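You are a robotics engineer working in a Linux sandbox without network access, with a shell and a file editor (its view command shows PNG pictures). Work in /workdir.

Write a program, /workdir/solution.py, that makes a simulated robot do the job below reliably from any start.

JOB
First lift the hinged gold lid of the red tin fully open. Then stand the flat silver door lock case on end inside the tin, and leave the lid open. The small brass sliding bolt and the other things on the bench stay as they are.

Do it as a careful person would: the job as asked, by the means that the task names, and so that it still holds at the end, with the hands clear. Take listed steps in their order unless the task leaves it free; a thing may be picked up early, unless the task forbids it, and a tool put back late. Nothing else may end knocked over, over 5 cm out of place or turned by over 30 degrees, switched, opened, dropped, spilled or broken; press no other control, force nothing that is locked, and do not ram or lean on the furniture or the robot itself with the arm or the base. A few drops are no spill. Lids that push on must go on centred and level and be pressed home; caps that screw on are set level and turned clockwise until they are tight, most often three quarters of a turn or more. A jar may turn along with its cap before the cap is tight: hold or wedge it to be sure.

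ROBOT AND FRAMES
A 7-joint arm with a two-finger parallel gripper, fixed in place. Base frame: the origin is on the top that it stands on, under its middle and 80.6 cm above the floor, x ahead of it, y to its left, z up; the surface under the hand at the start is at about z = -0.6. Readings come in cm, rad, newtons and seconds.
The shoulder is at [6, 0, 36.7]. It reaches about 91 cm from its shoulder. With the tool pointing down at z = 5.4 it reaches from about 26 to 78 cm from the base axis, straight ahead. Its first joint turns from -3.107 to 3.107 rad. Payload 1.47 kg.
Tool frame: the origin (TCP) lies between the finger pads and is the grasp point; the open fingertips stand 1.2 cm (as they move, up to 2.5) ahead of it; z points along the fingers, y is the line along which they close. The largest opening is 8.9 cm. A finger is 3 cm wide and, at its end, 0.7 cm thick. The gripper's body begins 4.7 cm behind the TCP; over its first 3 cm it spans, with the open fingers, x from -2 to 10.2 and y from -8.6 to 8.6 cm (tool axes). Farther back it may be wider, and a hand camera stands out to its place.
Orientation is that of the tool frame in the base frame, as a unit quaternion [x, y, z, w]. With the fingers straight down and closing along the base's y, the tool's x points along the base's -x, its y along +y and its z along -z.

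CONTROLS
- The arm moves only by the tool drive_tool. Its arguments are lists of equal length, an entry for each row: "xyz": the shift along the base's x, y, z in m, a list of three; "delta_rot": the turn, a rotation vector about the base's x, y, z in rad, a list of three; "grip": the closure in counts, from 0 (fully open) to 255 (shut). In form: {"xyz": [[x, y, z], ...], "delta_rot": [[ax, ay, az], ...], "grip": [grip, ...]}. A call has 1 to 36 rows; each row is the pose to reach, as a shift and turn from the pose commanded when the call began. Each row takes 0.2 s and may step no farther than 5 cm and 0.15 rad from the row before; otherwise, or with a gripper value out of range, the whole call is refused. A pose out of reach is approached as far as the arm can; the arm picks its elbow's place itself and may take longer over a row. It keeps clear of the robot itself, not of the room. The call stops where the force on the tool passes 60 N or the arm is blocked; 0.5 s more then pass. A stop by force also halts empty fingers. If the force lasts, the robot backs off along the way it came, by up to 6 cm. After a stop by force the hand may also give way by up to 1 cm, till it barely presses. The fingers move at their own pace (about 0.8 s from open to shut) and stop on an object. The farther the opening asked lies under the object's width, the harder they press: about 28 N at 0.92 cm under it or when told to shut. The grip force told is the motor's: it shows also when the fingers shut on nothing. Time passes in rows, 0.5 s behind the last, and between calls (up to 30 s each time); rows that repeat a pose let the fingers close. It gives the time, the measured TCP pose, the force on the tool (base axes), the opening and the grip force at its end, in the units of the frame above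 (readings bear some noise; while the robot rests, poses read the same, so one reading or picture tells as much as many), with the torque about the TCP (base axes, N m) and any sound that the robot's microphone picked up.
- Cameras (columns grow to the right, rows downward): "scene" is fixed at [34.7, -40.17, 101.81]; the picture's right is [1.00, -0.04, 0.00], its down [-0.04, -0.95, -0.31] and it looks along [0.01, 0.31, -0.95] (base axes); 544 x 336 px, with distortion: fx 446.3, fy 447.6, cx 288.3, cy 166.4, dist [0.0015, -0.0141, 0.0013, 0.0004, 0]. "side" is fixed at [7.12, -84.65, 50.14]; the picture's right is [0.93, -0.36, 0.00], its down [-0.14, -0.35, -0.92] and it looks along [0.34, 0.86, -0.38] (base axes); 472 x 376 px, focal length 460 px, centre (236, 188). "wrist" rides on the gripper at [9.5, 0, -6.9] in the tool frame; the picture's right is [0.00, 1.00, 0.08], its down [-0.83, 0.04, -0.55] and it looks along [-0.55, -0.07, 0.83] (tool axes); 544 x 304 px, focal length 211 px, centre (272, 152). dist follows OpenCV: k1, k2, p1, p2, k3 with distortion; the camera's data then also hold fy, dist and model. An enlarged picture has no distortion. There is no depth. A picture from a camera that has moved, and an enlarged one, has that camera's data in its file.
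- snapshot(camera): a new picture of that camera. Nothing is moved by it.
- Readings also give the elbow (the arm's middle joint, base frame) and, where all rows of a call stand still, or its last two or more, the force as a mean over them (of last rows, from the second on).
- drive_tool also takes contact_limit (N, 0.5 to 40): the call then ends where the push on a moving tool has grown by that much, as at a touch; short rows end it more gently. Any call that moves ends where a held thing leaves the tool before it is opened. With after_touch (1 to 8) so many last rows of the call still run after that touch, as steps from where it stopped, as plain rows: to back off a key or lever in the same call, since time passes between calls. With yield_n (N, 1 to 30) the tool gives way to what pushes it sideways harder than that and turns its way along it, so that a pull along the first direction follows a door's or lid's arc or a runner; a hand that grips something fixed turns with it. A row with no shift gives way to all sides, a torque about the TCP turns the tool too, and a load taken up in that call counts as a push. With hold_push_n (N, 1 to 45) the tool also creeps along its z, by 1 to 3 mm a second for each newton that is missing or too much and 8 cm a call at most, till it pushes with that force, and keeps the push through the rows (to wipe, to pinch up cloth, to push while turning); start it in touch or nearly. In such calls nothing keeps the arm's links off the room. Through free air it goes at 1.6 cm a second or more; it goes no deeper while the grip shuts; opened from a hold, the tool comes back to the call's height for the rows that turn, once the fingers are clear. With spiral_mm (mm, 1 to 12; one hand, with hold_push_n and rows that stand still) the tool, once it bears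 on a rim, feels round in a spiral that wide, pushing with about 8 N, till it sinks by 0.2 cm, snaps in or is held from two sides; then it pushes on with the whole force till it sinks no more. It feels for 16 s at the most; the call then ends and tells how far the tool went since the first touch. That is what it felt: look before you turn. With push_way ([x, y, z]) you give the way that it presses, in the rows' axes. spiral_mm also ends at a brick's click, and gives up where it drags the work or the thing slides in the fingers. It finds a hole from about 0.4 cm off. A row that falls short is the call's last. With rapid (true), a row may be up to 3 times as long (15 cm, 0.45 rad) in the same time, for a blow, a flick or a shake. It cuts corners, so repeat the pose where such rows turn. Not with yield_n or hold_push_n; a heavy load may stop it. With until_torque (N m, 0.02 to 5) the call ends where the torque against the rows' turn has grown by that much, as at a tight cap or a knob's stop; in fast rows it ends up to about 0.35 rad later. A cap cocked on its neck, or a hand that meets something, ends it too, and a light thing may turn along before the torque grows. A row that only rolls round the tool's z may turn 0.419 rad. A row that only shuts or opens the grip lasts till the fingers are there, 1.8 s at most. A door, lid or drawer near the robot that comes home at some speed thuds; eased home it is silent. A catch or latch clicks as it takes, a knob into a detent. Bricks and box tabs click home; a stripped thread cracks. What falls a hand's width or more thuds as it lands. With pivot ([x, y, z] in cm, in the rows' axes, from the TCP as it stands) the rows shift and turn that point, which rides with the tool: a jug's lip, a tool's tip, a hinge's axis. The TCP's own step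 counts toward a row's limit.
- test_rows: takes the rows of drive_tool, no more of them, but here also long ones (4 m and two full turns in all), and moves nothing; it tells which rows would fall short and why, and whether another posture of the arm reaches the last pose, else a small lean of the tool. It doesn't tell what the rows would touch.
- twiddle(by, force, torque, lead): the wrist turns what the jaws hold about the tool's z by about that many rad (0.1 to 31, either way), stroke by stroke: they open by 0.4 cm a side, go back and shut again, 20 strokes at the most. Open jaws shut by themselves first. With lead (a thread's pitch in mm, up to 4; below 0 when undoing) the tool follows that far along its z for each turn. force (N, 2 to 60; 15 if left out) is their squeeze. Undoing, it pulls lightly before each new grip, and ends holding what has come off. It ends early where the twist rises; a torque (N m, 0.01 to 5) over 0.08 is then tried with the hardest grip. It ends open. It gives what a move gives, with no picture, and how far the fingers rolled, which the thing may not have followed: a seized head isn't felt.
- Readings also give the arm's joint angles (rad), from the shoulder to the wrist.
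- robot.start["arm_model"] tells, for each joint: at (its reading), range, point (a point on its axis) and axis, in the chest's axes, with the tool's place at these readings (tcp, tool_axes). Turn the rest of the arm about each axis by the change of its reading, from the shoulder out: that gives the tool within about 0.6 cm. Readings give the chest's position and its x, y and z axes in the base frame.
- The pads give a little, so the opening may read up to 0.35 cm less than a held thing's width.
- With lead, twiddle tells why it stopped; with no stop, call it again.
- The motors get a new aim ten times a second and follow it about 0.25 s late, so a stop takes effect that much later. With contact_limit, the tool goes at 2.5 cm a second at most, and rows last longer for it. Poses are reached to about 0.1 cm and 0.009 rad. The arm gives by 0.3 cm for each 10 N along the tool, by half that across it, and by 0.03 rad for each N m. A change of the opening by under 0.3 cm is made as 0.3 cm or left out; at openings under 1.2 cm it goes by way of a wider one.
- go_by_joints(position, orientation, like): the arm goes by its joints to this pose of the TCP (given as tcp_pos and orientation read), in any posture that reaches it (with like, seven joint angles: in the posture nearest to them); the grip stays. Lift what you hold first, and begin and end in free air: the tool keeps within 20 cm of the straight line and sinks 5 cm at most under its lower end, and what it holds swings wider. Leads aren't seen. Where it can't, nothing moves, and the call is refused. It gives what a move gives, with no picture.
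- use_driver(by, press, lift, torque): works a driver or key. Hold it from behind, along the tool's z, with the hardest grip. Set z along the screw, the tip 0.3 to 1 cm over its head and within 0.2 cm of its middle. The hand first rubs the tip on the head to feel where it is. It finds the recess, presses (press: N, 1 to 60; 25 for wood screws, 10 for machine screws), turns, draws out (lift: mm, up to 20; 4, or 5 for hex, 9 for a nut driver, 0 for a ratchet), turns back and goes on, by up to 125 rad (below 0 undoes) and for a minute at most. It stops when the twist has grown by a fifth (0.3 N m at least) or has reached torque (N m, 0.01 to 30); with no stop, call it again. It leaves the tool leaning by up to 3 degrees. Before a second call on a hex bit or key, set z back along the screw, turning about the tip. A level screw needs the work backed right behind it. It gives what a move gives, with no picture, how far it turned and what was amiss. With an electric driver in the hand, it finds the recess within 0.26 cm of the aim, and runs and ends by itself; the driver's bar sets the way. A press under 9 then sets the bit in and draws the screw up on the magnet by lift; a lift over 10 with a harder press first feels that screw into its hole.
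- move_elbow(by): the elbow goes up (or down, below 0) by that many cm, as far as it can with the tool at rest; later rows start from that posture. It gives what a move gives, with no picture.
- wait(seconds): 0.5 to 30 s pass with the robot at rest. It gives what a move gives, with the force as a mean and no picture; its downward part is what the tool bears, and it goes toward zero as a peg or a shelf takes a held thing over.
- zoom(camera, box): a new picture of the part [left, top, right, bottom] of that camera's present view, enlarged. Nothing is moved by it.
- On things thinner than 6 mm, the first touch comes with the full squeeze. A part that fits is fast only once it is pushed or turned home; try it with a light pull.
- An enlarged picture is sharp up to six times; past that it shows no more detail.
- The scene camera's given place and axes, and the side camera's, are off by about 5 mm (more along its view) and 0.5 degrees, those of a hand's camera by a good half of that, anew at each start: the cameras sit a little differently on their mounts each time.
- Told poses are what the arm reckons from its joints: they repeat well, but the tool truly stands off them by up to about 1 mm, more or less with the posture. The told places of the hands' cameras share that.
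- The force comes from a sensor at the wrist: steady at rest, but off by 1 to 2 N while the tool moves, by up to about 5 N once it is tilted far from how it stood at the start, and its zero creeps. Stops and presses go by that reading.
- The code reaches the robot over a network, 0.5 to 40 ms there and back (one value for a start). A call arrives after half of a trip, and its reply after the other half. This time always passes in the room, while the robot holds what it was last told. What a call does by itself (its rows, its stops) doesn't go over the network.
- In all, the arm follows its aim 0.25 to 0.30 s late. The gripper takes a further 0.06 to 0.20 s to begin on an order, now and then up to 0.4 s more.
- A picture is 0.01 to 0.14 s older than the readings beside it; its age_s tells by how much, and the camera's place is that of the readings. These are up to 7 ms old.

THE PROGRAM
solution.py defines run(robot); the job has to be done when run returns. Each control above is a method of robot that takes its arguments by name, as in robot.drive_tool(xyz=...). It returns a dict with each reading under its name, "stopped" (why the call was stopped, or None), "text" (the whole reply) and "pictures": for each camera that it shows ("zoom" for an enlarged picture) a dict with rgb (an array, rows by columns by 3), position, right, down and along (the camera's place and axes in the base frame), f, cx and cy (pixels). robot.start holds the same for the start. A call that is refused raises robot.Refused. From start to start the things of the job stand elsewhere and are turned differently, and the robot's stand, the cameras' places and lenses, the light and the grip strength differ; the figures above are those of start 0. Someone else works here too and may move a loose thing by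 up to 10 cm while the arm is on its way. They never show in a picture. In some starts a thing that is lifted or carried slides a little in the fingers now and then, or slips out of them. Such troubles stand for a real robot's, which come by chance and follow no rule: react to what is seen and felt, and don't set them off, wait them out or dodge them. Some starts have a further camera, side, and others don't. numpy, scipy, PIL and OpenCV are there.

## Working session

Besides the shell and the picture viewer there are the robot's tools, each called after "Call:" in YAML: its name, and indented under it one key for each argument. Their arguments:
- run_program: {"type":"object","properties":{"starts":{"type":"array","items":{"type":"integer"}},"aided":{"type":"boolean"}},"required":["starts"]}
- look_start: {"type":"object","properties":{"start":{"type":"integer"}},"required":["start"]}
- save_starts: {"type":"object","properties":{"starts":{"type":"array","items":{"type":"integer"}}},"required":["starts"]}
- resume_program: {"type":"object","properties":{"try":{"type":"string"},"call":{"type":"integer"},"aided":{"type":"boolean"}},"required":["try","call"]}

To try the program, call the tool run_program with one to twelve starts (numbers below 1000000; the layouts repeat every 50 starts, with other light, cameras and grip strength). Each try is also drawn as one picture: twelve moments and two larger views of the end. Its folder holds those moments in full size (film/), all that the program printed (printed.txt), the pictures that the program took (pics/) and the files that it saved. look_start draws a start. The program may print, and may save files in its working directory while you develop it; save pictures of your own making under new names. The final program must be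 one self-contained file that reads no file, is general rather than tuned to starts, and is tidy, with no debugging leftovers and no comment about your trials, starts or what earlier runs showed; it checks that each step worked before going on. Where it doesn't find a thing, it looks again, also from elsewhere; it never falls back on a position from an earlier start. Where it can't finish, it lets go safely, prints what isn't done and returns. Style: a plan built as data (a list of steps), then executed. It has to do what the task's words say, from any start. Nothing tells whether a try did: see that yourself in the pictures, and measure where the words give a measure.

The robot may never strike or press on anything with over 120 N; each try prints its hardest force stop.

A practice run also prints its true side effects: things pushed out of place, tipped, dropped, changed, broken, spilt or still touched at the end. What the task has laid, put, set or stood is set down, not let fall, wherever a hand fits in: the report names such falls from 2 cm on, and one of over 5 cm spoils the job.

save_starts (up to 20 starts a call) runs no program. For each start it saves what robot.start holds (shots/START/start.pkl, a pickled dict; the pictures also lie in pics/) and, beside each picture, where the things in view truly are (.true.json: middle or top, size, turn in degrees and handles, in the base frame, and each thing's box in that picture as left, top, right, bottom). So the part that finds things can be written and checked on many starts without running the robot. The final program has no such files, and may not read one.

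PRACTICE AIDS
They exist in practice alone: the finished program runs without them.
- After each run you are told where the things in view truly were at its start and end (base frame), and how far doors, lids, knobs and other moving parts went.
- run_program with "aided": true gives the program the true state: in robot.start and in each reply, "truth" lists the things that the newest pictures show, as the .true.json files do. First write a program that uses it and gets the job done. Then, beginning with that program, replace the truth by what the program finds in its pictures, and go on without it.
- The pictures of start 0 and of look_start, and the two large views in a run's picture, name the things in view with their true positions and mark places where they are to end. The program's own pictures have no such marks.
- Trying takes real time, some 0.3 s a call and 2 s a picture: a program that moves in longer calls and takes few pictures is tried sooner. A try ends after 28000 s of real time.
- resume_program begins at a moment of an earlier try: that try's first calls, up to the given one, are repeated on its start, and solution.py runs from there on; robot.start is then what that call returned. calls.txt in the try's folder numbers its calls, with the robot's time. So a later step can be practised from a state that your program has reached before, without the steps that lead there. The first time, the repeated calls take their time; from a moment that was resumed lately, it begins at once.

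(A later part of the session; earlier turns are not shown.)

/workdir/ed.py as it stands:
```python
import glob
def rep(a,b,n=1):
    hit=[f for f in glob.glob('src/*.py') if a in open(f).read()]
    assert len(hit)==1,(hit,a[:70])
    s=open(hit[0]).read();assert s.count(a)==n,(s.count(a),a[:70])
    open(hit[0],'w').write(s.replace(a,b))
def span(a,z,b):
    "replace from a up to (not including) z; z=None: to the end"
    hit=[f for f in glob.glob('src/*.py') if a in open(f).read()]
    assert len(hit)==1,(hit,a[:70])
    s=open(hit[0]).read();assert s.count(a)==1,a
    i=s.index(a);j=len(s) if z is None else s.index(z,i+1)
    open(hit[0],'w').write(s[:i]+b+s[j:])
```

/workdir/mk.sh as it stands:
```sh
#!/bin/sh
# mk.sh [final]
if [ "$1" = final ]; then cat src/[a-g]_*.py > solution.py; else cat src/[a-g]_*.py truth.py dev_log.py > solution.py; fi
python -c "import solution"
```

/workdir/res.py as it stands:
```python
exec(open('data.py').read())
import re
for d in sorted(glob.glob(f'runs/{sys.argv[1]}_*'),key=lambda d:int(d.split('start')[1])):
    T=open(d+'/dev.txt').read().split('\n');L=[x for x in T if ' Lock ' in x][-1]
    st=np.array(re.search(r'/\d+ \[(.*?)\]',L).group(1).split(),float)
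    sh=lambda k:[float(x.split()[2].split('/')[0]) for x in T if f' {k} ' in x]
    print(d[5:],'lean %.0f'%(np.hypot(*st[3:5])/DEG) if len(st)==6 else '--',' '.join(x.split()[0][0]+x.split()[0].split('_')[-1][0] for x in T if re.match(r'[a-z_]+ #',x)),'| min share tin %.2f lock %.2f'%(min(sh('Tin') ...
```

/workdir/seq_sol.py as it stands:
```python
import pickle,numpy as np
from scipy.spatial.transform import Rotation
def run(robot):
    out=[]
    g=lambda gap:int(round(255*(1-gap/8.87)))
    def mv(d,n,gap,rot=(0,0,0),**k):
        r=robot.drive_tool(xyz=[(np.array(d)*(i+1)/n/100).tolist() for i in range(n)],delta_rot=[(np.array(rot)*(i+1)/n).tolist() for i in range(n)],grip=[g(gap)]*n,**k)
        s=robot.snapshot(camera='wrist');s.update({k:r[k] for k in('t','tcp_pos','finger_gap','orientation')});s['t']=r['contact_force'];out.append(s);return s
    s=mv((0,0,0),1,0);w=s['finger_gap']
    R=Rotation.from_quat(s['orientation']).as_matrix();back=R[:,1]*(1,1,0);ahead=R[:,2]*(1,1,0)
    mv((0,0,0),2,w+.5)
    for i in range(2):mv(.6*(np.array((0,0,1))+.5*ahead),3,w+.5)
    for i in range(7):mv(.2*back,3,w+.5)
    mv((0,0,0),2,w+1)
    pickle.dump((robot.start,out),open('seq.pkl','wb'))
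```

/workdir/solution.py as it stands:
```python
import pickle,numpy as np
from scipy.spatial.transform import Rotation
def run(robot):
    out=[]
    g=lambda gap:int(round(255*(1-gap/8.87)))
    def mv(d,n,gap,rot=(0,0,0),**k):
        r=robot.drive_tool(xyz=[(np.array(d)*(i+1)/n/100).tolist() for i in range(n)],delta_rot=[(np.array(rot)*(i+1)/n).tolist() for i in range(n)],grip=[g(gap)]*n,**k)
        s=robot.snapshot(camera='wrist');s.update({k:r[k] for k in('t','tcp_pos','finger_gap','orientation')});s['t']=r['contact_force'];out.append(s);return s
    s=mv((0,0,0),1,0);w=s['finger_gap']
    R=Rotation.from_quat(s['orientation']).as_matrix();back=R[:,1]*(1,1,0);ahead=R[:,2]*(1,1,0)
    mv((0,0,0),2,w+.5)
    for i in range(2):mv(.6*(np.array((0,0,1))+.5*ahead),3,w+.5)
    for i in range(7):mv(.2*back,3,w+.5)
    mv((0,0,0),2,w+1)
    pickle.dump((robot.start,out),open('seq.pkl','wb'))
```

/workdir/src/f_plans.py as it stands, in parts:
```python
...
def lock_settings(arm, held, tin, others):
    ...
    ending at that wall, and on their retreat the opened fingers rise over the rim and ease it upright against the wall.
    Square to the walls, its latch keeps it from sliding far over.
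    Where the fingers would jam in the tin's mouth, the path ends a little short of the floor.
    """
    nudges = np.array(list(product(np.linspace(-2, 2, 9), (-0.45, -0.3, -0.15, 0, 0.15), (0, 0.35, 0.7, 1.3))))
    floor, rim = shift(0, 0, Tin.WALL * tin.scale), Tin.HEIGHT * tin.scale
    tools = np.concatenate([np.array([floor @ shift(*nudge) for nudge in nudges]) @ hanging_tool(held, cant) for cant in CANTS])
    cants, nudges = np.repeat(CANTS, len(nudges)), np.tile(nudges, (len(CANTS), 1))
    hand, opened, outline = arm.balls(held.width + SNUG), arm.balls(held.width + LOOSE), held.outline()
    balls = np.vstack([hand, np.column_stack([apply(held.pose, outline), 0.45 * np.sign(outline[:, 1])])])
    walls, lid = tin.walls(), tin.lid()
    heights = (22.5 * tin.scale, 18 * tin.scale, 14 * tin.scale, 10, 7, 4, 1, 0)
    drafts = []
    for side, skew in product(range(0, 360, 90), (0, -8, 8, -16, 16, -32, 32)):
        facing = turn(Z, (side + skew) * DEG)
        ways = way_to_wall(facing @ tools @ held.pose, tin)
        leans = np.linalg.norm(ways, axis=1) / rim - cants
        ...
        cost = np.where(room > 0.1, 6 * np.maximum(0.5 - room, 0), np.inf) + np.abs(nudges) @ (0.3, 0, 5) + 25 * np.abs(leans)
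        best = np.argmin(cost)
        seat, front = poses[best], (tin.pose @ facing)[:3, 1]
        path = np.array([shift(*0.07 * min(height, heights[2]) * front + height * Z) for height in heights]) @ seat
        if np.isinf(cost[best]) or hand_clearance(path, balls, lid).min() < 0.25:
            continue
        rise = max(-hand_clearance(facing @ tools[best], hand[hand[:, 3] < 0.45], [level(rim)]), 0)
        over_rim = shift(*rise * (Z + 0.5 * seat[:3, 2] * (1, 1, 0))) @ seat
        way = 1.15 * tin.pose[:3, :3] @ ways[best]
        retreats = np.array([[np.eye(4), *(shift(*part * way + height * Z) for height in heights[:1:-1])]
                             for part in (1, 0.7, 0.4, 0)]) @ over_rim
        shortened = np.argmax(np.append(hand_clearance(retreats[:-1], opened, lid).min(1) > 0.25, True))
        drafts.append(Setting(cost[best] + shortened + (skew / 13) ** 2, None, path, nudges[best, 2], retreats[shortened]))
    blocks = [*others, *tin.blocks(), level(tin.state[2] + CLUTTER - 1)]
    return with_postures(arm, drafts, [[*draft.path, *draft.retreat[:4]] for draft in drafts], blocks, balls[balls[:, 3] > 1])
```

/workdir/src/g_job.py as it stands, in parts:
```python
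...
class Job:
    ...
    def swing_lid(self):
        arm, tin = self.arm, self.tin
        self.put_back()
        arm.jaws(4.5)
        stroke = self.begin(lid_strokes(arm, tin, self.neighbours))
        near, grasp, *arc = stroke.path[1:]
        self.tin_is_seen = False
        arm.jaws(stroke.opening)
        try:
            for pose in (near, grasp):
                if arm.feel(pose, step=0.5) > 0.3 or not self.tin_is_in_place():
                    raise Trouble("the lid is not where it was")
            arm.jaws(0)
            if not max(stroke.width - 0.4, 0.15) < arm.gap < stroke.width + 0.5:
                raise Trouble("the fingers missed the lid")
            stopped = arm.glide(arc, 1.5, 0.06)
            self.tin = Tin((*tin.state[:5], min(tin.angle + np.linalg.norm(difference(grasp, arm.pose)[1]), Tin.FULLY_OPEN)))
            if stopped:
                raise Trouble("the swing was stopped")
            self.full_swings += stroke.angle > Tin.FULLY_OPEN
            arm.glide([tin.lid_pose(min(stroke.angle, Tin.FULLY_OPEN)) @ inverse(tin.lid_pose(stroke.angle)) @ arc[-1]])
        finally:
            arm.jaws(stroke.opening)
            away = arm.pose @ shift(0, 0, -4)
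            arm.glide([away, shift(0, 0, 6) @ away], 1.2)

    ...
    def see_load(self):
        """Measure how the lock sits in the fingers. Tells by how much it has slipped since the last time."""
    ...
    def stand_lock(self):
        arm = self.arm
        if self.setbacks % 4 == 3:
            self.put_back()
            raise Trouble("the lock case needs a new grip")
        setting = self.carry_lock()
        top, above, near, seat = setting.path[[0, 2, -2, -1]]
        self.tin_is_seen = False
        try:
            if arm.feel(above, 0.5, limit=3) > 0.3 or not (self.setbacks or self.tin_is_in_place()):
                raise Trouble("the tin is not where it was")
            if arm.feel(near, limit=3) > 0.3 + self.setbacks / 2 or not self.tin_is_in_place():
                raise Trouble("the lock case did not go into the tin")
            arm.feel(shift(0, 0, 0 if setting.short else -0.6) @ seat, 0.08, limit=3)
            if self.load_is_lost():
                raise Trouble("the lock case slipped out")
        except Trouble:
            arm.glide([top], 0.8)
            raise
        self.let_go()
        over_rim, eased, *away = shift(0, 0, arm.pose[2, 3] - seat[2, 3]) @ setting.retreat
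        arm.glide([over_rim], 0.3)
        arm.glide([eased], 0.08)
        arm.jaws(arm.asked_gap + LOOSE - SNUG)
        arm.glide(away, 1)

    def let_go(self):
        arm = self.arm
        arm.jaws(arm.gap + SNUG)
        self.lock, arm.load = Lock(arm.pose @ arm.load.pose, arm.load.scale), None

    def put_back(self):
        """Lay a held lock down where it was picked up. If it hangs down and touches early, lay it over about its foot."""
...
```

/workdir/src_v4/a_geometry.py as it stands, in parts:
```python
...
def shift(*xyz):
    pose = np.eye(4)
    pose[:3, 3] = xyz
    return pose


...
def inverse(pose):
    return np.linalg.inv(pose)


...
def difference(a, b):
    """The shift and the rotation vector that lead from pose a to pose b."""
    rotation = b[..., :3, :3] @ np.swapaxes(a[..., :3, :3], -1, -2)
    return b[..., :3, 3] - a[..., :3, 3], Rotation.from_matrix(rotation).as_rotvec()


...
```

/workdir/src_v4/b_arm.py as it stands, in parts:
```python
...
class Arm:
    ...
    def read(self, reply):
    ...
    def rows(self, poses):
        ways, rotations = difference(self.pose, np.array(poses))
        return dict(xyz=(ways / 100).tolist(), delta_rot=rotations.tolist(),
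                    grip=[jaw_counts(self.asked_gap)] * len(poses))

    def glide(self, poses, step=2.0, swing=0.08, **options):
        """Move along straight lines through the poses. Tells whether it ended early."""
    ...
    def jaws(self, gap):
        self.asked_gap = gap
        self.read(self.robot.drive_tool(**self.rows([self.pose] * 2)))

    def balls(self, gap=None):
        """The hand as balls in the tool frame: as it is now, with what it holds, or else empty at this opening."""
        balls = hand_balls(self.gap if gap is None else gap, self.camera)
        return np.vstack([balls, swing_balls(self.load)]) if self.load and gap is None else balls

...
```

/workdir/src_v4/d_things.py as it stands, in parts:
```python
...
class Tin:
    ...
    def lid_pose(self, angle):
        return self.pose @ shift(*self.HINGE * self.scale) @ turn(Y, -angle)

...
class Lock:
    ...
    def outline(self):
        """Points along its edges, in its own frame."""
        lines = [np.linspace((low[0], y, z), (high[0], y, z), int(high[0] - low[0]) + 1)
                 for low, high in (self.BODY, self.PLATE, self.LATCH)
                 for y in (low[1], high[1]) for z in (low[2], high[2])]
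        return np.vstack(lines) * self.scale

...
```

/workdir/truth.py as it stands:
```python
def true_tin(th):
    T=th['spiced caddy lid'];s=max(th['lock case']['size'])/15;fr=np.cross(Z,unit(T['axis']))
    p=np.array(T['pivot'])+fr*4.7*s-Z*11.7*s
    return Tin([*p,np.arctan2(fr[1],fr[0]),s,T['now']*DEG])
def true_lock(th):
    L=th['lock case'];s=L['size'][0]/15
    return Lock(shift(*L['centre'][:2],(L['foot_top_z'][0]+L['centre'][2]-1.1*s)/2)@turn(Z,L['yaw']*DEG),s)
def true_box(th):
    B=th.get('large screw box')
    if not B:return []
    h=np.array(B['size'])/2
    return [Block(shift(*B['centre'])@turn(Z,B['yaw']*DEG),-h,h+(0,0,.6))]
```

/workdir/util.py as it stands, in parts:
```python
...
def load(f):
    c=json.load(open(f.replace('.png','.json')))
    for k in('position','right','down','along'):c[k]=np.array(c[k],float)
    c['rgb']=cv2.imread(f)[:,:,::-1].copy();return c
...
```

View /workdir/seq.png

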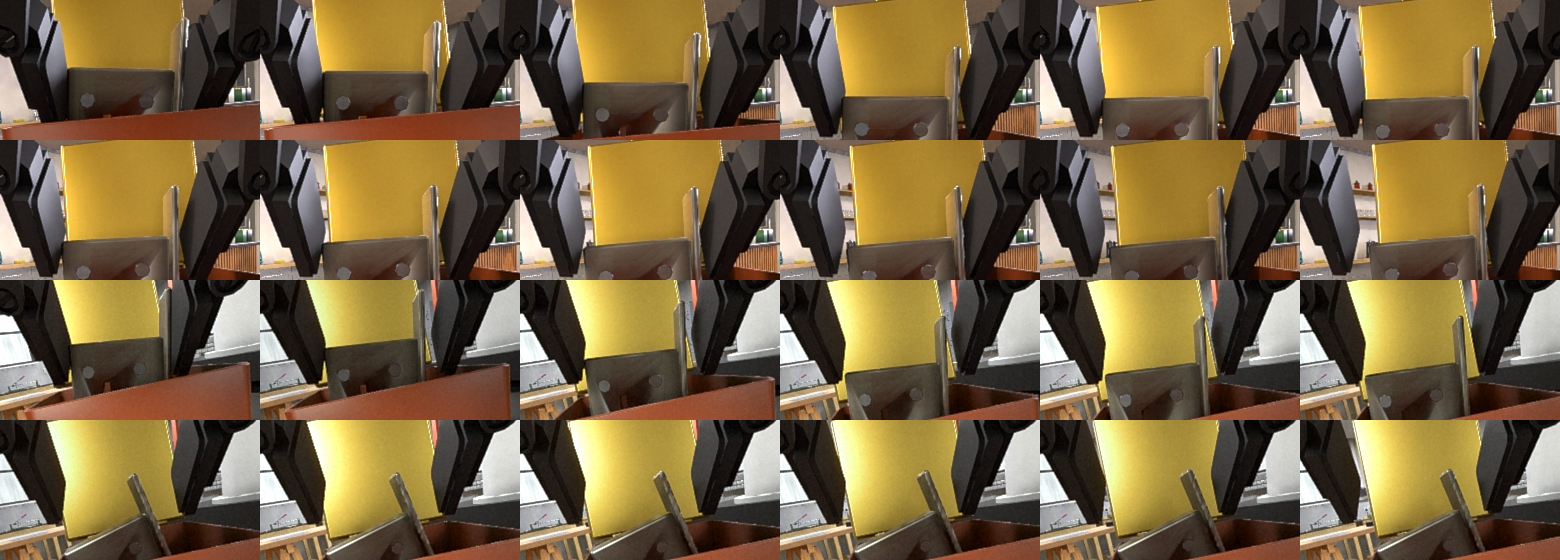

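```bash
cd /workdir && cat > e42.py <<'EOF'
from ed import *
span('''        over_rim, eased, *away = shift(0, 0, arm.pose''','''    def let_go''','''        over_rim, eased, *away = shift(0, 0, max(arm.pose[2, 3] - setting.retreat[0, 2, 3], 0)) @ setting.retreat
        arm.glide([over_rim], 0.2)
        arm.jaws(arm.asked_gap + LOOSE - SNUG)
        arm.glide([eased], 0.08)
        arm.jaws(arm.asked_gap + 0.4)
        arm.glide(away, 1)

''')
rep('''        way = 1.15 * tin.pose[:3, :3] @ ways[best]''','''        way = tin.pose[:3, :3] @ ways[best]''')
rep('arm.balls(held.width + LOOSE), held.outline()','arm.balls(held.width + LOOSE + 0.4), held.outline()')
rep('''            arm.glide([tin.lid_pose(min(stroke.angle, Tin.FULLY_OPEN)) @ inverse(tin.lid_pose(stroke.angle)) @ arc[-1]])''',
'''            relaxed = tin.lid_pose(min(stroke.angle, Tin.FULLY_OPEN + OVERSWING / 2))
            arm.glide([relaxed @ inverse(tin.lid_pose(stroke.angle)) @ arc[-1]])''')
EOF
python e42.py; python - <<'EOF'
from ed import *
rep('''        arm.jaws(arm.asked_gap + 0.4)
''','')
rep('arm.balls(held.width + LOOSE + 0.4)','arm.balls(held.width + LOOSE)')
EOF
./mk.sh
```

```text
(no output)
```

Call:
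run_program:
  starts: [38,39,82,85,86,77]
  aided: true

```text
start 38: the program ran to its end; ended at 275 s after 184 calls; force stops 0; side effects: none; picture: runs/029_start38/film.png
truly, at the start (base frame, cm): spiced caddy lid middle [26.8, -46.7, 14.4], turned to 19.1 degrees (shut 0.0, open 105.0); lock case middle [46.8, -46.0, 1.1], turned -46.0 degrees; spiced tea caddy middle [26.7, -46.5, 6.1], turned -157.0 degrees; grinding disc middle [50.1, -27.3, 9.3], turned -11.0 degrees; bolt knob middle [35.8, -35.2, 1.3], slid to -0.0 (shut 0.0, open 3.2); barrel bolt middle [35.5, -35.7, 0.9], turned -124.0 degrees; large screw box middle [51.7, -28.9, 4.5], turned -33.0 degrees; blue clamp jaw middle [26.2, -24.9, 0.9], slid to -3.25 (shut -3.3, open 10.2); door spindle middle [42.7, -50.0, 0.3], turned -37.0 degrees; gauge fence middle [32.4, -19.7, 1.9], slid to 0.0 (shut 0.0, open 7.6); door spindle middle [41.4, -55.6, 0.3], turned -2.0 degrees; lock latch middle [51.1, -45.8, 0.8], slid to -0.0 (shut 0.0, open 1.2); digital caliper middle [15.0, -30.0, 0.4], turned -99.0 degrees; sliding clamp middle [25.3, -26.4, 0.9], turned -89.0 degrees; strap hinge leaf middle [39.4, -21.9, 0.1], turned to -0.0 degrees (shut 0.0, open 175.0)
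truly, at the end (base frame, cm): spiced caddy lid middle [29.5, -52.5, 17.3], turned to 105.0 degrees (shut 0.0, open 105.0); lock case middle [26.2, -44.9, 8.4], turned -82.0 degrees; inside of the spiced caddy top [26.8, -46.4, 0.1], turned -156.0 degrees; spiced tea caddy middle [26.8, -46.4, 6.1], turned -156.0 degrees; lock latch middle [27.4, -47.9, 5.6], slid to -0.0 (shut 0.0, open 1.2); bolt knob middle [35.8, -35.2, 1.3], slid to -0.0 (shut 0.0, open 3.2); barrel bolt middle [35.5, -35.7, 0.9], turned -124.0 degrees; grinding disc middle [50.1, -27.3, 9.3], turned -11.0 degrees; blue clamp jaw middle [26.2, -24.9, 0.9], slid to -3.25 (shut -3.3, open 10.2); gauge fence middle [32.4, -19.7, 1.9], slid to 0.0 (shut 0.0, open 7.6); large screw box middle [51.7, -28.9, 4.5], turned -33.0 degrees; strap hinge leaf middle [39.4, -21.9, 0.1], turned to -0.0 degrees (shut 0.0, open 175.0); sliding clamp middle [25.3, -26.4, 0.9], turned -89.0 degrees; door spindle middle [42.7, -50.0, 0.3], turned -37.0 degrees; pencil gauge middle [32.4, -16.9, 1.8], turned -90.0 degrees; digital caliper middle [15.0, -30.0, 0.4], turned -99.0 degrees
truly, parts that move: spiced caddy lid turns from 0 (shut) to 105 (open) degrees: 19.1 at the start, 18.8 to 105 on the way, 105 at the end; bolt knob slides from 0 (shut) to 32 (open) mm: -0 at the start, -0 to -0 on the way, -0 at the end; blue clamp jaw slides from -33 (shut) to 102 (open) mm: -32.5 at the start, -32.5 to -32.5 on the way, -32.5 at the end; gauge fence slides from 0 (shut) to 76 (open) mm: 0 at the start, 0 to 0 on the way, 0 at the end; lock latch slides from 0 (shut) to 12 (open) mm: -0 at the start, -0 to -0 on the way, -0 at the end; strap hinge leaf turns from 0 (shut) to 175 (open) degrees: -0 at the start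, -0 to -0 on the way, -0 at the end; caliper jaw slides from 0 (shut) to 110 (open) mm: -0 at the start, -0 to -0 on the way, -0 at the end; steel butt hinge leaf turns from 0 (shut) to 175 (open) degrees: -0 at the start, -0 to -0 on the way, -0 at the end
Could not pick up the lock case: the lock case is not where it was
Done: the lid is open and the lock case stands in the tin.

start 39: the program ran to its end; ended at 309 s after 207 calls; force stops 0; side effects: none; picture: runs/029_start39/film.png
truly, at the start (base frame, cm): spiced caddy lid middle [53.6, 3.9, 11.3], turned to -0.0 degrees (shut 0.0, open 105.0); lock case middle [61.7, 40.6, 0.8], turned 33.0 degrees; spiced tea caddy middle [53.5, 3.9, 5.3], turned 88.0 degrees
truly, at the end (base frame, cm): spiced caddy lid middle [47.3, 3.9, 15.4], turned to 105.0 degrees (shut 0.0, open 105.0); lock case middle [54.7, 3.6, 7.3], turned 170.0 degrees; inside of the spiced caddy top [53.3, 3.7, -0.1], turned 88.0 degrees; spiced tea caddy middle [53.3, 3.7, 5.3], turned 88.0 degrees; digital caliper middle [43.6, 13.8, 0.2], turned 9.0 degrees; caliper jaw middle [37.4, 14.1, 0.4], slid to -0.0 (shut 0.0, open 11.0); blue clamp jaw middle [40.6, 25.0, 0.7], slid to -3.48 (shut -3.5, open 10.9); bolt knob middle [51.1, 30.3, 0.9], slid to -0.0 (shut 0.0, open 2.8); sliding clamp middle [42.2, 24.1, 0.7], turned 3.0 degrees; barrel bolt middle [51.6, 30.2, 0.6], turned -9.0 degrees
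truly, parts that move: spiced caddy lid turns from 0 (shut) to 105 (open) degrees: -0 at the start, -0 to 105 on the way, 105 at the end; caliper jaw slides from 0 (shut) to 110 (open) mm: -0 at the start, -0 to -0 on the way, -0 at the end; blue clamp jaw slides from -35 (shut) to 109 (open) mm: -34.8 at the start, -34.8 to -34.8 on the way, -34.8 at the end; bolt knob slides from 0 (shut) to 28 (open) mm: -0 at the start, -0 to -0 on the way, -0 at the end; gauge fence slides from 0 (shut) to 75 (open) mm: 0 at the start, 0 to 0 on the way, 0 at the end; top leg of the rule turns from 0 (shut) to 180 (open) degrees: 0 at the start, 0 to 0 on the way, 0 at the end; third leg of the rule turns from 0 (shut) to 180 (open) degrees: 0 at the start, 0 to 0 on the way, 0 at the end; second leg of the rule turns from 0 (shut) to 180 (open) degrees: 0 at the start, 0 to 0 on the way, 0 at the end
Could not pick up the lock case: the lock case is not where it was
Done: the lid is open and the lock case stands in the tin.

start 82: the program ran to its end; ended at 269 s after 176 calls; force stops 0; side effects: none; picture: runs/029_start82/film.png
truly, at the start (base frame, cm): spiced caddy lid middle [18.2, -48.6, 10.9], turned to -0.0 degrees (shut 0.0, open 105.0); lock case middle [49.7, -45.7, 0.3], turned -48.0 degrees; spiced tea caddy middle [18.2, -48.7, 4.8], turned 143.0 degrees; digital caliper middle [18.0, -32.6, -0.3], turned -84.0 degrees
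truly, at the end (base frame, cm): spiced caddy lid middle [14.1, -53.6, 15.1], turned to 104.7 degrees (shut 0.0, open 105.0); lock case middle [18.4, -48.7, 6.2], turned 142.0 degrees; inside of the spiced caddy top [17.9, -48.8, -0.6], turned 142.0 degrees; lock latch middle [15.6, -46.8, 4.4], slid to 0.06 (shut 0.0, open 1.1); spiced tea caddy middle [17.9, -48.8, 4.8], turned 142.0 degrees; digital caliper middle [18.0, -32.6, -0.3], turned -84.0 degrees; bolt knob middle [38.4, -38.4, 0.6], slid to -0.0 (shut 0.0, open 3.2); barrel bolt middle [38.5, -39.0, 0.2], turned -80.0 degrees; blue clamp jaw middle [28.0, -27.8, 0.2], slid to -3.56 (shut -3.6, open 11.2); caliper jaw middle [18.6, -26.4, -0.1], slid to -0.0 (shut 0.0, open 11.0); sliding clamp middle [27.1, -29.6, 0.2], turned -84.0 degrees; door spindle middle [46.2, -50.7, -0.4], turned -35.0 degrees; door spindle middle [45.5, -55.6, -0.4], turned -15.0 degrees; gauge fence middle [36.8, -21.3, 1.3], slid to 0.0 (shut 0.0, open 8.2); pencil gauge middle [36.3, -18.3, 1.2], turned -79.0 degrees
truly, parts that move: spiced caddy lid turns from 0 (shut) to 105 (open) degrees: -0 at the start, -0 to 105 on the way, 104.7 at the end; caliper jaw slides from 0 (shut) to 110 (open) mm: -0 at the start, -0 to -0 on the way, -0 at the end; bolt knob slides from 0 (shut) to 32 (open) mm: -0 at the start, -0 to -0 on the way, -0 at the end; blue clamp jaw slides from -36 (shut) to 112 (open) mm: -35.6 at the start, -35.6 to -35.6 on the way, -35.6 at the end; gauge fence slides from 0 (shut) to 82 (open) mm: 0 at the start, 0 to 0 on the way, 0 at the end; strap hinge leaf turns from 0 (shut) to 175 (open) degrees: -0 at the start, -0 to -0 on the way, -0 at the end; red clamp jaw slides from -36 (shut) to 112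 (open) mm: -35.6 at the start, -35.6 to -35.6 on the way, -35.6 at the end; bevel tongue turns from 0 (shut) to 90 (open) degrees: 0 at the start, 0 to 0 on the way, 0 at the end
Could not pick up the lock case: the lock case is not where it was
Done: the lid is open and the lock case stands in the tin.

start 85: the program ran to its end; ended at 246 s after 160 calls; force stops 0; side effects: none; picture: runs/029_start85/film.png
truly, at the start (base frame, cm): spiced caddy lid middle [35.6, 9.6, 12.6], turned to 15.1 degrees (shut 0.0, open 105.0); lock case middle [24.9, 49.9, 0.6], turned 43.0 degrees; spiced tea caddy middle [35.7, 9.8, 5.2], turned 154.0 degrees
truly, at the end (base frame, cm): spiced caddy lid middle [33.0, 4.0, 15.6], turned to 105.0 degrees (shut 0.0, open 105.0); lock case middle [36.8, 8.3, 7.4], turned 146.0 degrees; inside of the spiced caddy top [35.7, 9.6, -0.3], turned 154.0 degrees; lock latch middle [34.2, 9.7, 4.8], slid to -0.0 (shut 0.0, open 1.1); spiced tea caddy middle [35.7, 9.6, 5.2], turned 154.0 degrees; door spindle middle [35.0, 46.2, -0.1], turned 72.0 degrees; door spindle middle [29.6, 46.4, -0.1], turned 48.0 degrees; digital caliper middle [11.8, 18.2, 0.0], turned 6.0 degrees; blue clamp jaw middle [9.7, 29.0, 0.6], slid to -3.61 (shut -3.6, open 11.4); caliper jaw middle [5.6, 18.8, 0.3], slid to -0.0 (shut 0.0, open 11.0); sliding clamp middle [11.5, 28.2, 0.6], turned 12.0 degrees; bolt knob middle [10.9, 40.0, 0.7], slid to -0.0 (shut 0.0, open 2.8); barrel bolt middle [11.2, 40.4, 0.4], turned 55.0 degrees
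truly, parts that move: spiced caddy lid turns from 0 (shut) to 105 (open) degrees: 15.1 at the start, 15 to 105 on the way, 105 at the end; caliper jaw slides from 0 (shut) to 110 (open) mm: -0 at the start, -0 to -0 on the way, -0 at the end; blue clamp jaw slides from -36 (shut) to 114 (open) mm: -36.1 at the start, -36.1 to -36.1 on the way, -36.1 at the end; bolt knob slides from 0 (shut) to 28 (open) mm: -0 at the start, -0 to -0 on the way, -0 at the end; gauge fence slides from 0 (shut) to 75 (open) mm: 0 at the start, 0 to 0 on the way, 0 at the end; lock latch slides from 0 (shut) to 11 (open) mm: -0 at the start, -0 to -0 on the way, -0 at the end; strap hinge leaf turns from 0 (shut) to 175 (open) degrees: -0 at the start, -0 to -0 on the way, -0 at the end; top leg of the rule turns from 0 (shut) to 180 (open) degrees: 0 at the start, 0 to 0 on the way, 0 at the end
Done: the lid is open and the lock case stands in the tin.

start 86: the program ran to its end; ended at 273 s after 182 calls; force stops 0; side effects: none; picture: runs/029_start86/film.png
truly, at the start (base frame, cm): spiced caddy lid middle [34.1, -51.5, 10.7], turned to -0.0 degrees (shut 0.0, open 105.0); lock case middle [52.0, -42.1, 0.3], turned -34.0 degrees; spiced tea caddy middle [34.1, -51.6, 4.8], turned -167.0 degrees; digital caliper middle [17.6, -33.3, -0.3], turned -71.0 degrees; blue clamp jaw middle [30.1, -25.2, 0.1], slid to -3.34 (shut -3.3, open 10.5); caliper jaw middle [16.8, -27.1, -0.1], slid to -0.0 (shut 0.0, open 11.0); bolt knob middle [39.7, -31.5, 0.4], slid to -0.0 (shut 0.0, open 2.9); sliding clamp middle [29.3, -26.9, 0.1], turned -82.0 degrees; barrel bolt middle [40.2, -31.7, 0.1], turned -28.0 degrees; gauge fence middle [35.4, -17.9, 1.4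], slid to 0.0 (shut 0.0, open 8.5); pencil gauge middle [35.1, -14.7, 1.3], turned -84.0 degrees; door spindle middle [46.7, -46.7, -0.4], turned -29.0 degrees; strap hinge leaf middle [44.6, -18.4, -0.6], turned to -0.0 degrees (shut 0.0, open 175.0); door spindle middle [46.6, -51.8, -0.4], turned -15.0 degrees; grinding disc middle [59.8, -28.1, 7.8], turned -64.0 degrees
truly, at the end (base frame, cm): spiced caddy lid middle [35.5, -57.9, 14.9], turned to 105.0 degrees (shut 0.0, open 105.0); lock case middle [34.6, -50.4, 6.8], turned -104.0 degrees; inside of the spiced caddy top [34.1, -52.0, -0.6], turned -167.0 degrees; spiced tea caddy middle [34.1, -52.0, 4.8], turned -167.0 degrees; lock latch middle [34.7, -53.3, 4.3], slid to -0.0 (shut 0.0, open 1.1); bolt knob middle [39.7, -31.5, 0.4], slid to -0.0 (shut 0.0, open 2.9); barrel bolt middle [40.2, -31.7, 0.1], turned -28.0 degrees; door spindle middle [46.7, -46.7, -0.4], turned -29.0 degrees; door spindle middle [46.6, -51.8, -0.4], turned -15.0 degrees; grinding disc middle [59.8, -28.1, 7.8], turned -64.0 degrees; blue clamp jaw middle [30.1, -25.2, 0.1], slid to -3.34 (shut -3.3, open 10.5); large screw box middle [59.5, -30.1, 3.4], turned -86.0 degrees; gauge fence middle [35.4, -17.9, 1.4], slid to 0.0 (shut 0.0, open 8.5); sliding clamp middle [29.3, -26.9, 0.1], turned -82.0 degrees; strap hinge leaf middle [44.6, -18.4, -0.6], turned to -0.0 degrees (shut 0.0, open 175.0); digital caliper middle [17.6, -33.3, -0.3], turned -71.0 degrees
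truly, parts that move: spiced caddy lid turns from 0 (shut) to 105 (open) degrees: -0 at the start, -0 to 105 on the way, 105 at the end; blue clamp jaw slides from -33 (shut) to 105 (open) mm: -33.4 at the start, -33.4 to -33.4 on the way, -33.4 at the end; caliper jaw slides from 0 (shut) to 110 (open) mm: -0 at the start, -0 to -0 on the way, -0 at the end; bolt knob slides from 0 (shut) to 29 (open) mm: -0 at the start, -0 to -0 on the way, -0 at the end; gauge fence slides from 0 (shut) to 85 (open) mm: 0 at the start, 0 to 0 on the way, 0 at the end; strap hinge leaf turns from 0 (shut) to 175 (open) degrees: -0 at the start, -0 to -0 on the way, -0 at the end; lock latch slides from 0 (shut) to 11 (open) mm: -0 at the start, -0 to -0 on the way, -0 at the end; steel butt hinge leaf turns from 0 (shut) to 175 (open) degrees: -0 at the start, -0 to -0 on the way, -0 at the end
Done: the lid is open and the lock case stands in the tin.

start 77: the program ran to its end; ended at 276 s after 184 calls; force stops 0; side effects: none; picture: runs/029_start77/film.png
truly, at the start (base frame, cm): spiced caddy lid middle [74.5, -41.5, 13.2], turned to 17.7 degrees (shut 0.0, open 105.0); lock case middle [84.0, -19.5, 0.2], turned -7.0 degrees
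truly, at the end (base frame, cm): spiced caddy lid middle [78.3, -37.0, 16.2], turned to 105.0 degrees (shut 0.0, open 105.0); lock case middle [74.2, -41.8, 6.6], turned -116.0 degrees; inside of the spiced caddy top [74.1, -42.1, -0.7], turned -39.0 degrees; lock latch middle [72.9, -45.2, 4.6], slid to 0.08 (shut 0.0, open 1.2); spiced tea caddy middle [74.1, -42.1, 5.1], turned -39.0 degrees; bolt knob middle [67.1, -22.3, 0.4], slid to -0.0 (shut 0.0, open 3.1); barrel bolt middle [67.6, -22.6, 0.0], turned -36.0 degrees; digital caliper middle [49.3, -29.1, -0.4], turned -41.0 degrees; blue clamp jaw middle [55.5, -18.0, 0.1], slid to -3.62 (shut -3.6, open 11.4); door spindle middle [84.3, -24.7, -0.6], turned -6.0 degrees; door spindle middle [87.7, -28.6, -0.6], turned 24.0 degrees; caliper jaw middle [45.5, -24.2, -0.2], slid to -0.0 (shut 0.0, open 11.0); sliding clamp middle [55.9, -20.0, 0.1], turned -46.0 degrees; grinding disc middle [79.5, -5.8, 7.7], turned 15.0 degrees; gauge fence middle [55.8, -6.6, 1.2], slid to 0.0 (shut 0.0, open 8.4); large screw box middle [81.6, -6.5, 3.2], turned -7.0 degrees
truly, parts that move: spiced caddy lid turns from 0 (shut) to 105 (open) degrees: 17.7 at the start, 17.7 to 105 on the way, 105 at the end; caliper jaw slides from 0 (shut) to 110 (open) mm: -0 at the start, -0 to -0 on the way, -0 at the end; top leg of the rule turns from 0 (shut) to 180 (open) degrees: 0 at the start, 0 to 0 on the way, 0 at the end; red clamp jaw slides from -36 (shut) to 114 (open) mm: -36.2 at the start, -36.2 to -36.2 on the way, -36.2 at the end; gauge fence slides from 0 (shut) to 84 (open) mm: 0 at the start, 0 to 0 on the way, 0 at the end; blue clamp jaw slides from -36 (shut) to 114 (open) mm: -36.2 at the start, -36.2 to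 -36.2 on the way, -36.2 at the end; bevel tongue turns from 0 (shut) to 90 (open) degrees: 0 at the start, 0 to 0 on the way, 0 at the end; bolt knob slides from 0 (shut) to 31 (open) mm: -0 at the start, -0 to -0 on the way, -0 at the end
Could not pick up the lock case: the lock case is not where it was
Done: the lid is open and the lock case stands in the tin.
```

```bash
cd /workdir && python res.py 029
```

```text
029_start38 lean 1 cc ft fl sl ft pl fl pl sl ft fl ee | min share tin 0.41 lock -0.13 carton [0.57, 0.53] short ['0.0'] ref 0 320s
029_start39 lean 1 cc ft fl sl ft sl ft pl fl pl sl ft fl ee | min share tin 0.48 lock -0.06 carton [0.51, 0.49] short ['0.0'] ref 0 355s
029_start77 lean 13 cc ft fl sl ft pl fl pl sl ft fl ee | min share tin 0.46 lock 0.01 carton [0.48, 0.49] short ['0.0'] ref 0 318s
029_start82 lean 14 cc ft fl sl ft pl fl pl sl ft fl ee | min share tin 0.43 lock 0.07 carton [0.51, 0.49] short ['0.0'] ref 0 304s
029_start85 lean 1 cc ft fl sl ft pl sl ft fl ee | min share tin 0.39 lock 0.39 carton [0.55] short ['0.0'] ref 0 284s
029_start86 lean 0 cc ft fl sl ft sl ft pl sl ft fl ee | min share tin 0.32 lock 0.45 carton [0.47] short ['0.0'] ref 0 299s
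```

```bash
cd /workdir && sed -n '/^stand_lock/,/^find_tin/p' runs/029_start82/dev.txt | tail -8 | cut -c1-130; sed -e 's/for i in range(2):mv(.6\*/for i in range(2):mv(.7*/' -e 's/    for i in range(7):mv(.2\*back,3,w+.5)/    mv((0,0,0),2,w+1)\n    for i in range(6):mv(.2*back,3,w+1)/' -e 's/^    mv((0,0,0),2,w+1)$/    mv((0,0,4),4,w+1)/' seq_sol.py > solution.py; tail -8 solution.py
```

```text
  c3.1 short 0.0 [-0.72 -0.07 -0.69]
  [23] Lock 0.43/68 [-0.24 -0.01 -0.18 -0.01  0.02  0.01] err [-0.06 -0.1   0.04] s0.000
  [24] Tin 0.43/41 [ 18.04 -48.7   -0.73   0.95   0.98   1.83] err [0.03 0.17 0.13 0.42 0.   0.07]
  [25] Tin 0.61/64 [ 17.97 -48.9   -0.74   0.95   0.98   1.83] err [-0.04 -0.02  0.13  0.57 -0.    0.12]
  stop#145 drive_tool in row 8: TOUCH [19.45, -47.24, 12.37] [0.3, -0.7, -3.9] [0.04, 0.1, -0.09]
  stop#146 drive_tool in row 3: TOUCH [19.46, -47.25, 12.37] [0.4, -0.3, -3.6] [0.0, 0.08, -0.07]
  left 1.27 [ 0.4 -0.3 -3.6]
find_tin #151 274s
    s=mv((0,0,0),1,0);w=s['finger_gap']
    R=Rotation.from_quat(s['orientation']).as_matrix();back=R[:,1]*(1,1,0);ahead=R[:,2]*(1,1,0)
    mv((0,0,0),2,w+.5)
    for i in range(2):mv(.7*(np.array((0,0,1))+.5*ahead),3,w+.5)
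    mv((0,0,0),2,w+1)
    for i in range(6):mv(.2*back,3,w+1)
    mv((0,0,4),4,w+1)
    pickle.dump((robot.start,out),open('seq.pkl','wb'))
```

```bash
cd /workdir && sed -i 's/mv(.7\*(np.array((0,0,1))+.5\*ahead)/mv(.7*(np.array((0,0,.53))+.5*ahead)/' solution.py
```

```text
(no output)
```

Call:
resume_program:
  try: "029_start82"
  call: 146
  aided: true

```text
start 82: the program ran to its end; ended at 241 s after 24 calls; force stops 0; side effects: the hand isn't clear of lock case; picture: runs/030_start82/film.png
truly, at the start (base frame, cm): spiced caddy lid middle [18.2, -48.6, 10.9], turned to -0.0 degrees (shut 0.0, open 105.0); lock case middle [49.7, -45.7, 0.3], turned -48.0 degrees; spiced tea caddy middle [18.2, -48.7, 4.8], turned 143.0 degrees; digital caliper middle [18.0, -32.6, -0.3], turned -84.0 degrees
truly, at the end (base frame, cm): spiced caddy lid middle [14.1, -53.6, 15.1], turned to 104.7 degrees (shut 0.0, open 105.0); lock case middle [18.3, -48.7, 6.2], turned 142.0 degrees; inside of the spiced caddy top [17.8, -48.8, -0.6], turned 142.0 degrees; spiced tea caddy middle [17.8, -48.8, 4.8], turned 142.0 degrees; digital caliper middle [18.0, -32.6, -0.3], turned -84.0 degrees; bolt knob middle [38.4, -38.4, 0.6], slid to -0.0 (shut 0.0, open 3.2); barrel bolt middle [38.5, -39.0, 0.2], turned -80.0 degrees; blue clamp jaw middle [28.0, -27.8, 0.2], slid to -3.56 (shut -3.6, open 11.2); caliper jaw middle [18.6, -26.4, -0.1], slid to -0.0 (shut 0.0, open 11.0); sliding clamp middle [27.1, -29.6, 0.2], turned -84.0 degrees; door spindle middle [46.2, -50.7, -0.4], turned -35.0 degrees; door spindle middle [45.5, -55.6, -0.4], turned -15.0 degrees; gauge fence middle [36.8, -21.3, 1.3], slid to 0.0 (shut 0.0, open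 8.2); pencil gauge middle [36.3, -18.3, 1.2], turned -79.0 degrees; grinding disc middle [59.9, -32.5, 8.1], turned -64.0 degrees; large screw box middle [59.6, -34.6, 3.5], turned -86.0 degrees
truly, parts that move: spiced caddy lid turns from 0 (shut) to 105 (open) degrees: -0 at the start, -0 to 105 on the way, 104.7 at the end; caliper jaw slides from 0 (shut) to 110 (open) mm: -0 at the start, -0 to -0 on the way, -0 at the end; bolt knob slides from 0 (shut) to 32 (open) mm: -0 at the start, -0 to -0 on the way, -0 at the end; blue clamp jaw slides from -36 (shut) to 112 (open) mm: -35.6 at the start, -35.6 to -35.6 on the way, -35.6 at the end; gauge fence slides from 0 (shut) to 82 (open) mm: 0 at the start, 0 to 0 on the way, 0 at the end; strap hinge leaf turns from 0 (shut) to 175 (open) degrees: -0 at the start, -0 to -0 on the way, -0 at the end; red clamp jaw slides from -36 (shut) to 112 (open) mm: -35.6 at the start, -35.6 to -35.6 on the way, -35.6 at the end; bevel tongue turns from 0 (shut) to 90 (open) degrees: 0 at the start, 0 to 0 on the way, 0 at the end
```

```bash
cd /workdir && python t11.py 030 029_start82
```

```text
0 [ 0.06  0.5  -4.3 ] lock [-0.33  0.79  8.07] tin [0. 0.] 0.36 lean -6.3 overlap 1.28
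1 [ 0.41  1.53 -0.6 ] lock [-0.53 -0.48  7.27] tin [-0.12 -0.2 ] 0.26 lean 5.5 overlap 0.39
2 [ 0.11  0.42 -0.9 ] lock [-0.3   0.13  7.07] tin [-0.01 -0.23] 0.28 lean 9.6 overlap 0.04
3 [ 0.3   0.31 -1.1 ] lock [-0.3   0.13  7.07] tin [-0.01 -0.23] 0.30 lean 9.6 overlap -0.08
4 [ 0.26  0.17 -1.1 ] lock [-0.3   0.13  7.07] tin [-0.01 -0.23] 0.31 lean 9.9 overlap -0.19
5 [ 0.47  0.43 -1.  ] lock [-0.3   0.13  7.07] tin [-0.01 -0.23] 0.27 lean 9.5 overlap -0.07
6 [ 0.2   0.48 -0.9 ] lock [-0.3   0.13  7.07] tin [-0.01 -0.23] 0.16 lean 1.4 overlap 0.85
7 [ 0.25  0.4  -1.  ] lock [-0.3   0.13  7.07] tin [-0.01 -0.23] 0.22 lean 9.4 overlap -0.09
8 [ 0.06  0.5  -1.  ] lock [-0.3   0.13  7.07] tin [-0.01 -0.23] 0.24 lean 9.6 overlap -0.14
9 [ 0.16  0.34 -0.8 ] lock [-0.3   0.13  7.07] tin [-0.01 -0.23] 0.29 lean 10.0 overlap -0.19
10 [ 0.4   0.15 -0.6 ] lock [-0.3   0.13  7.07] tin [-0.01 -0.23] 0.29 lean 9.7 overlap -0.13
11 [ 0.64  0.55 -1.5 ] lock [-0.3   0.13  7.07] tin [-0.01 -0.23] 0.34 lean 9.4 overlap -2.74
```

```bash
cd /workdir && sed -i 's/s=mv((0,0,0),1,0)/s=mv((0,0,-.15),2,0)/; s/(0,0,.53)/(0,0,.63)/' solution.py
```

```text
(no output)
```

Call:
resume_program:
  try: "029_start82"
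  call: 146
  aided: true

```text
start 82: the program ran to its end; ended at 242 s after 24 calls; force stops 0; side effects: the hand isn't clear of lock case; picture: runs/031_start82/film.png
truly, at the start (base frame, cm): spiced caddy lid middle [18.2, -48.6, 10.9], turned to -0.0 degrees (shut 0.0, open 105.0); lock case middle [49.7, -45.7, 0.3], turned -48.0 degrees; spiced tea caddy middle [18.2, -48.7, 4.8], turned 143.0 degrees; digital caliper middle [18.0, -32.6, -0.3], turned -84.0 degrees
truly, at the end (base frame, cm): spiced caddy lid middle [14.1, -53.7, 15.1], turned to 104.7 degrees (shut 0.0, open 105.0); lock case middle [18.4, -48.8, 6.2], turned 142.0 degrees; spiced tea caddy middle [17.8, -48.9, 4.8], turned 142.0 degrees; digital caliper middle [18.0, -32.6, -0.3], turned -84.0 degrees; bolt knob middle [38.4, -38.4, 0.6], slid to -0.0 (shut 0.0, open 3.2); barrel bolt middle [38.5, -39.0, 0.2], turned -80.0 degrees; blue clamp jaw middle [28.0, -27.8, 0.2], slid to -3.56 (shut -3.6, open 11.2); caliper jaw middle [18.6, -26.4, -0.1], slid to -0.0 (shut 0.0, open 11.0); sliding clamp middle [27.1, -29.6, 0.2], turned -84.0 degrees; door spindle middle [46.2, -50.7, -0.4], turned -35.0 degrees; door spindle middle [45.5, -55.6, -0.4], turned -15.0 degrees; gauge fence middle [36.8, -21.3, 1.3], slid to 0.0 (shut 0.0, open 8.2); pencil gauge middle [36.3, -18.3, 1.2], turned -79.0 degrees; grinding disc middle [59.9, -32.5, 8.1], turned -64.0 degrees; large screw box middle [59.6, -34.6, 3.5], turned -86.0 degrees; top leg of the rule middle [14.3, -7.8, 0.4], turned to 0.0 degrees (shut 0.0, open 180.0)
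truly, parts that move: spiced caddy lid turns from 0 (shut) to 105 (open) degrees: -0 at the start, -0 to 104.7 on the way, 104.7 at the end; bolt knob slides from 0 (shut) to 32 (open) mm: -0 at the start, -0 to -0 on the way, -0 at the end; caliper jaw slides from 0 (shut) to 110 (open) mm: -0 at the start, -0 to -0 on the way, -0 at the end; blue clamp jaw slides from -36 (shut) to 112 (open) mm: -35.6 at the start, -35.6 to -35.6 on the way, -35.6 at the end; gauge fence slides from 0 (shut) to 82 (open) mm: 0 at the start, 0 to 0 on the way, 0 at the end; top leg of the rule turns from 0 (shut) to 180 (open) degrees: 0 at the start, 0 to 0 on the way, 0 at the end; third leg of the rule turns from 0 (shut) to 180 (open) degrees: 0 at the start, 0 to 0 on the way, 0 at the end; second leg of the rule turns from 0 (shut) to 180 (open) degrees: 0 at the start, 0 to 0 on the way, 0 at the end
```

```bash
cd /workdir && python t11.py 031 029_start82
```

```text
0 [-0.4  -0.15  1.1 ] lock [-0.34  0.79  8.07] tin [0. 0.] 0.39 lean -6.2 overlap 1.28
1 [0.93 1.08 0.3 ] lock [-0.49 -0.34  7.27] tin [-0.04 -0.14] 0.22 lean 5.4 overlap 0.40
2 [ 0.42  0.51 -1.  ] lock [-0.26  0.27  7.07] tin [ 0.08 -0.17] 0.27 lean 10.0 overlap -0.04
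3 [ 0.37  0.59 -1.  ] lock [-0.26  0.27  7.07] tin [ 0.08 -0.17] 0.29 lean 9.8 overlap -0.09
4 [ 0.28  0.53 -0.9 ] lock [-0.26  0.27  7.07] tin [ 0.08 -0.17] 0.29 lean 10.1 overlap -0.21
5 [ 0.11  0.42 -0.8 ] lock [-0.26  0.27  7.07] tin [ 0.08 -0.17] 0.30 lean 9.8 overlap -0.14
6 [ 0.3   0.31 -0.8 ] lock [-0.26  0.27  7.07] tin [ 0.08 -0.17] 0.30 lean 9.9 overlap -0.26
7 [ 0.07  0.28 -1.  ] lock [-0.26  0.27  7.07] tin [ 0.08 -0.17] 0.25 lean 9.7 overlap -0.16
8 [ 0.16  0.34 -1.1 ] lock [-0.26  0.27  7.07] tin [ 0.08 -0.17] 0.26 lean 10.2 overlap -0.23
9 [ 0.22  0.03 -1.2 ] lock [-0.26  0.27  7.07] tin [ 0.08 -0.17] 0.16 lean 10.0 overlap -0.00
10 [ 0.11  0.42 -0.8 ] lock [-0.26  0.27  7.07] tin [ 0.08 -0.17] 0.34 lean 10.9 overlap -0.24
11 [ 0.42  0.51 -1.2 ] lock [-0.26  0.27  7.07] tin [ 0.08 -0.17] 0.31 lean 10.7 overlap -2.86
```

```bash
cd /workdir
cat > dev_force2.py <<'EOF'

_ls=Job.let_swing;_n=[0]
def forced(job):
    a=job.arm;_n[0]+=1
    if _n[0]<=2:
        for k in range(4):
            a.asked_gap=a.load.width-.12
            p=a.pose
            a.read(a.robot.drive_tool(**a.rows([shift(0,0,z)@p for z in (14,14,0,14,14,0,14,0,0)]),rapid=True))
            a.jaws(0);job.see_load()
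            d=np.linalg.norm(difference(a.load.pose,job.pick.load.pose)[1])/DEG;print('droop',round(d))
            if d>25:break
    _ls(job)
    if _n[0]==1:job.put_back()
Job.let_swing=forced
EOF
./mk.sh; cat dev_force2.py >> solution.py
```

```text
(no output)
```

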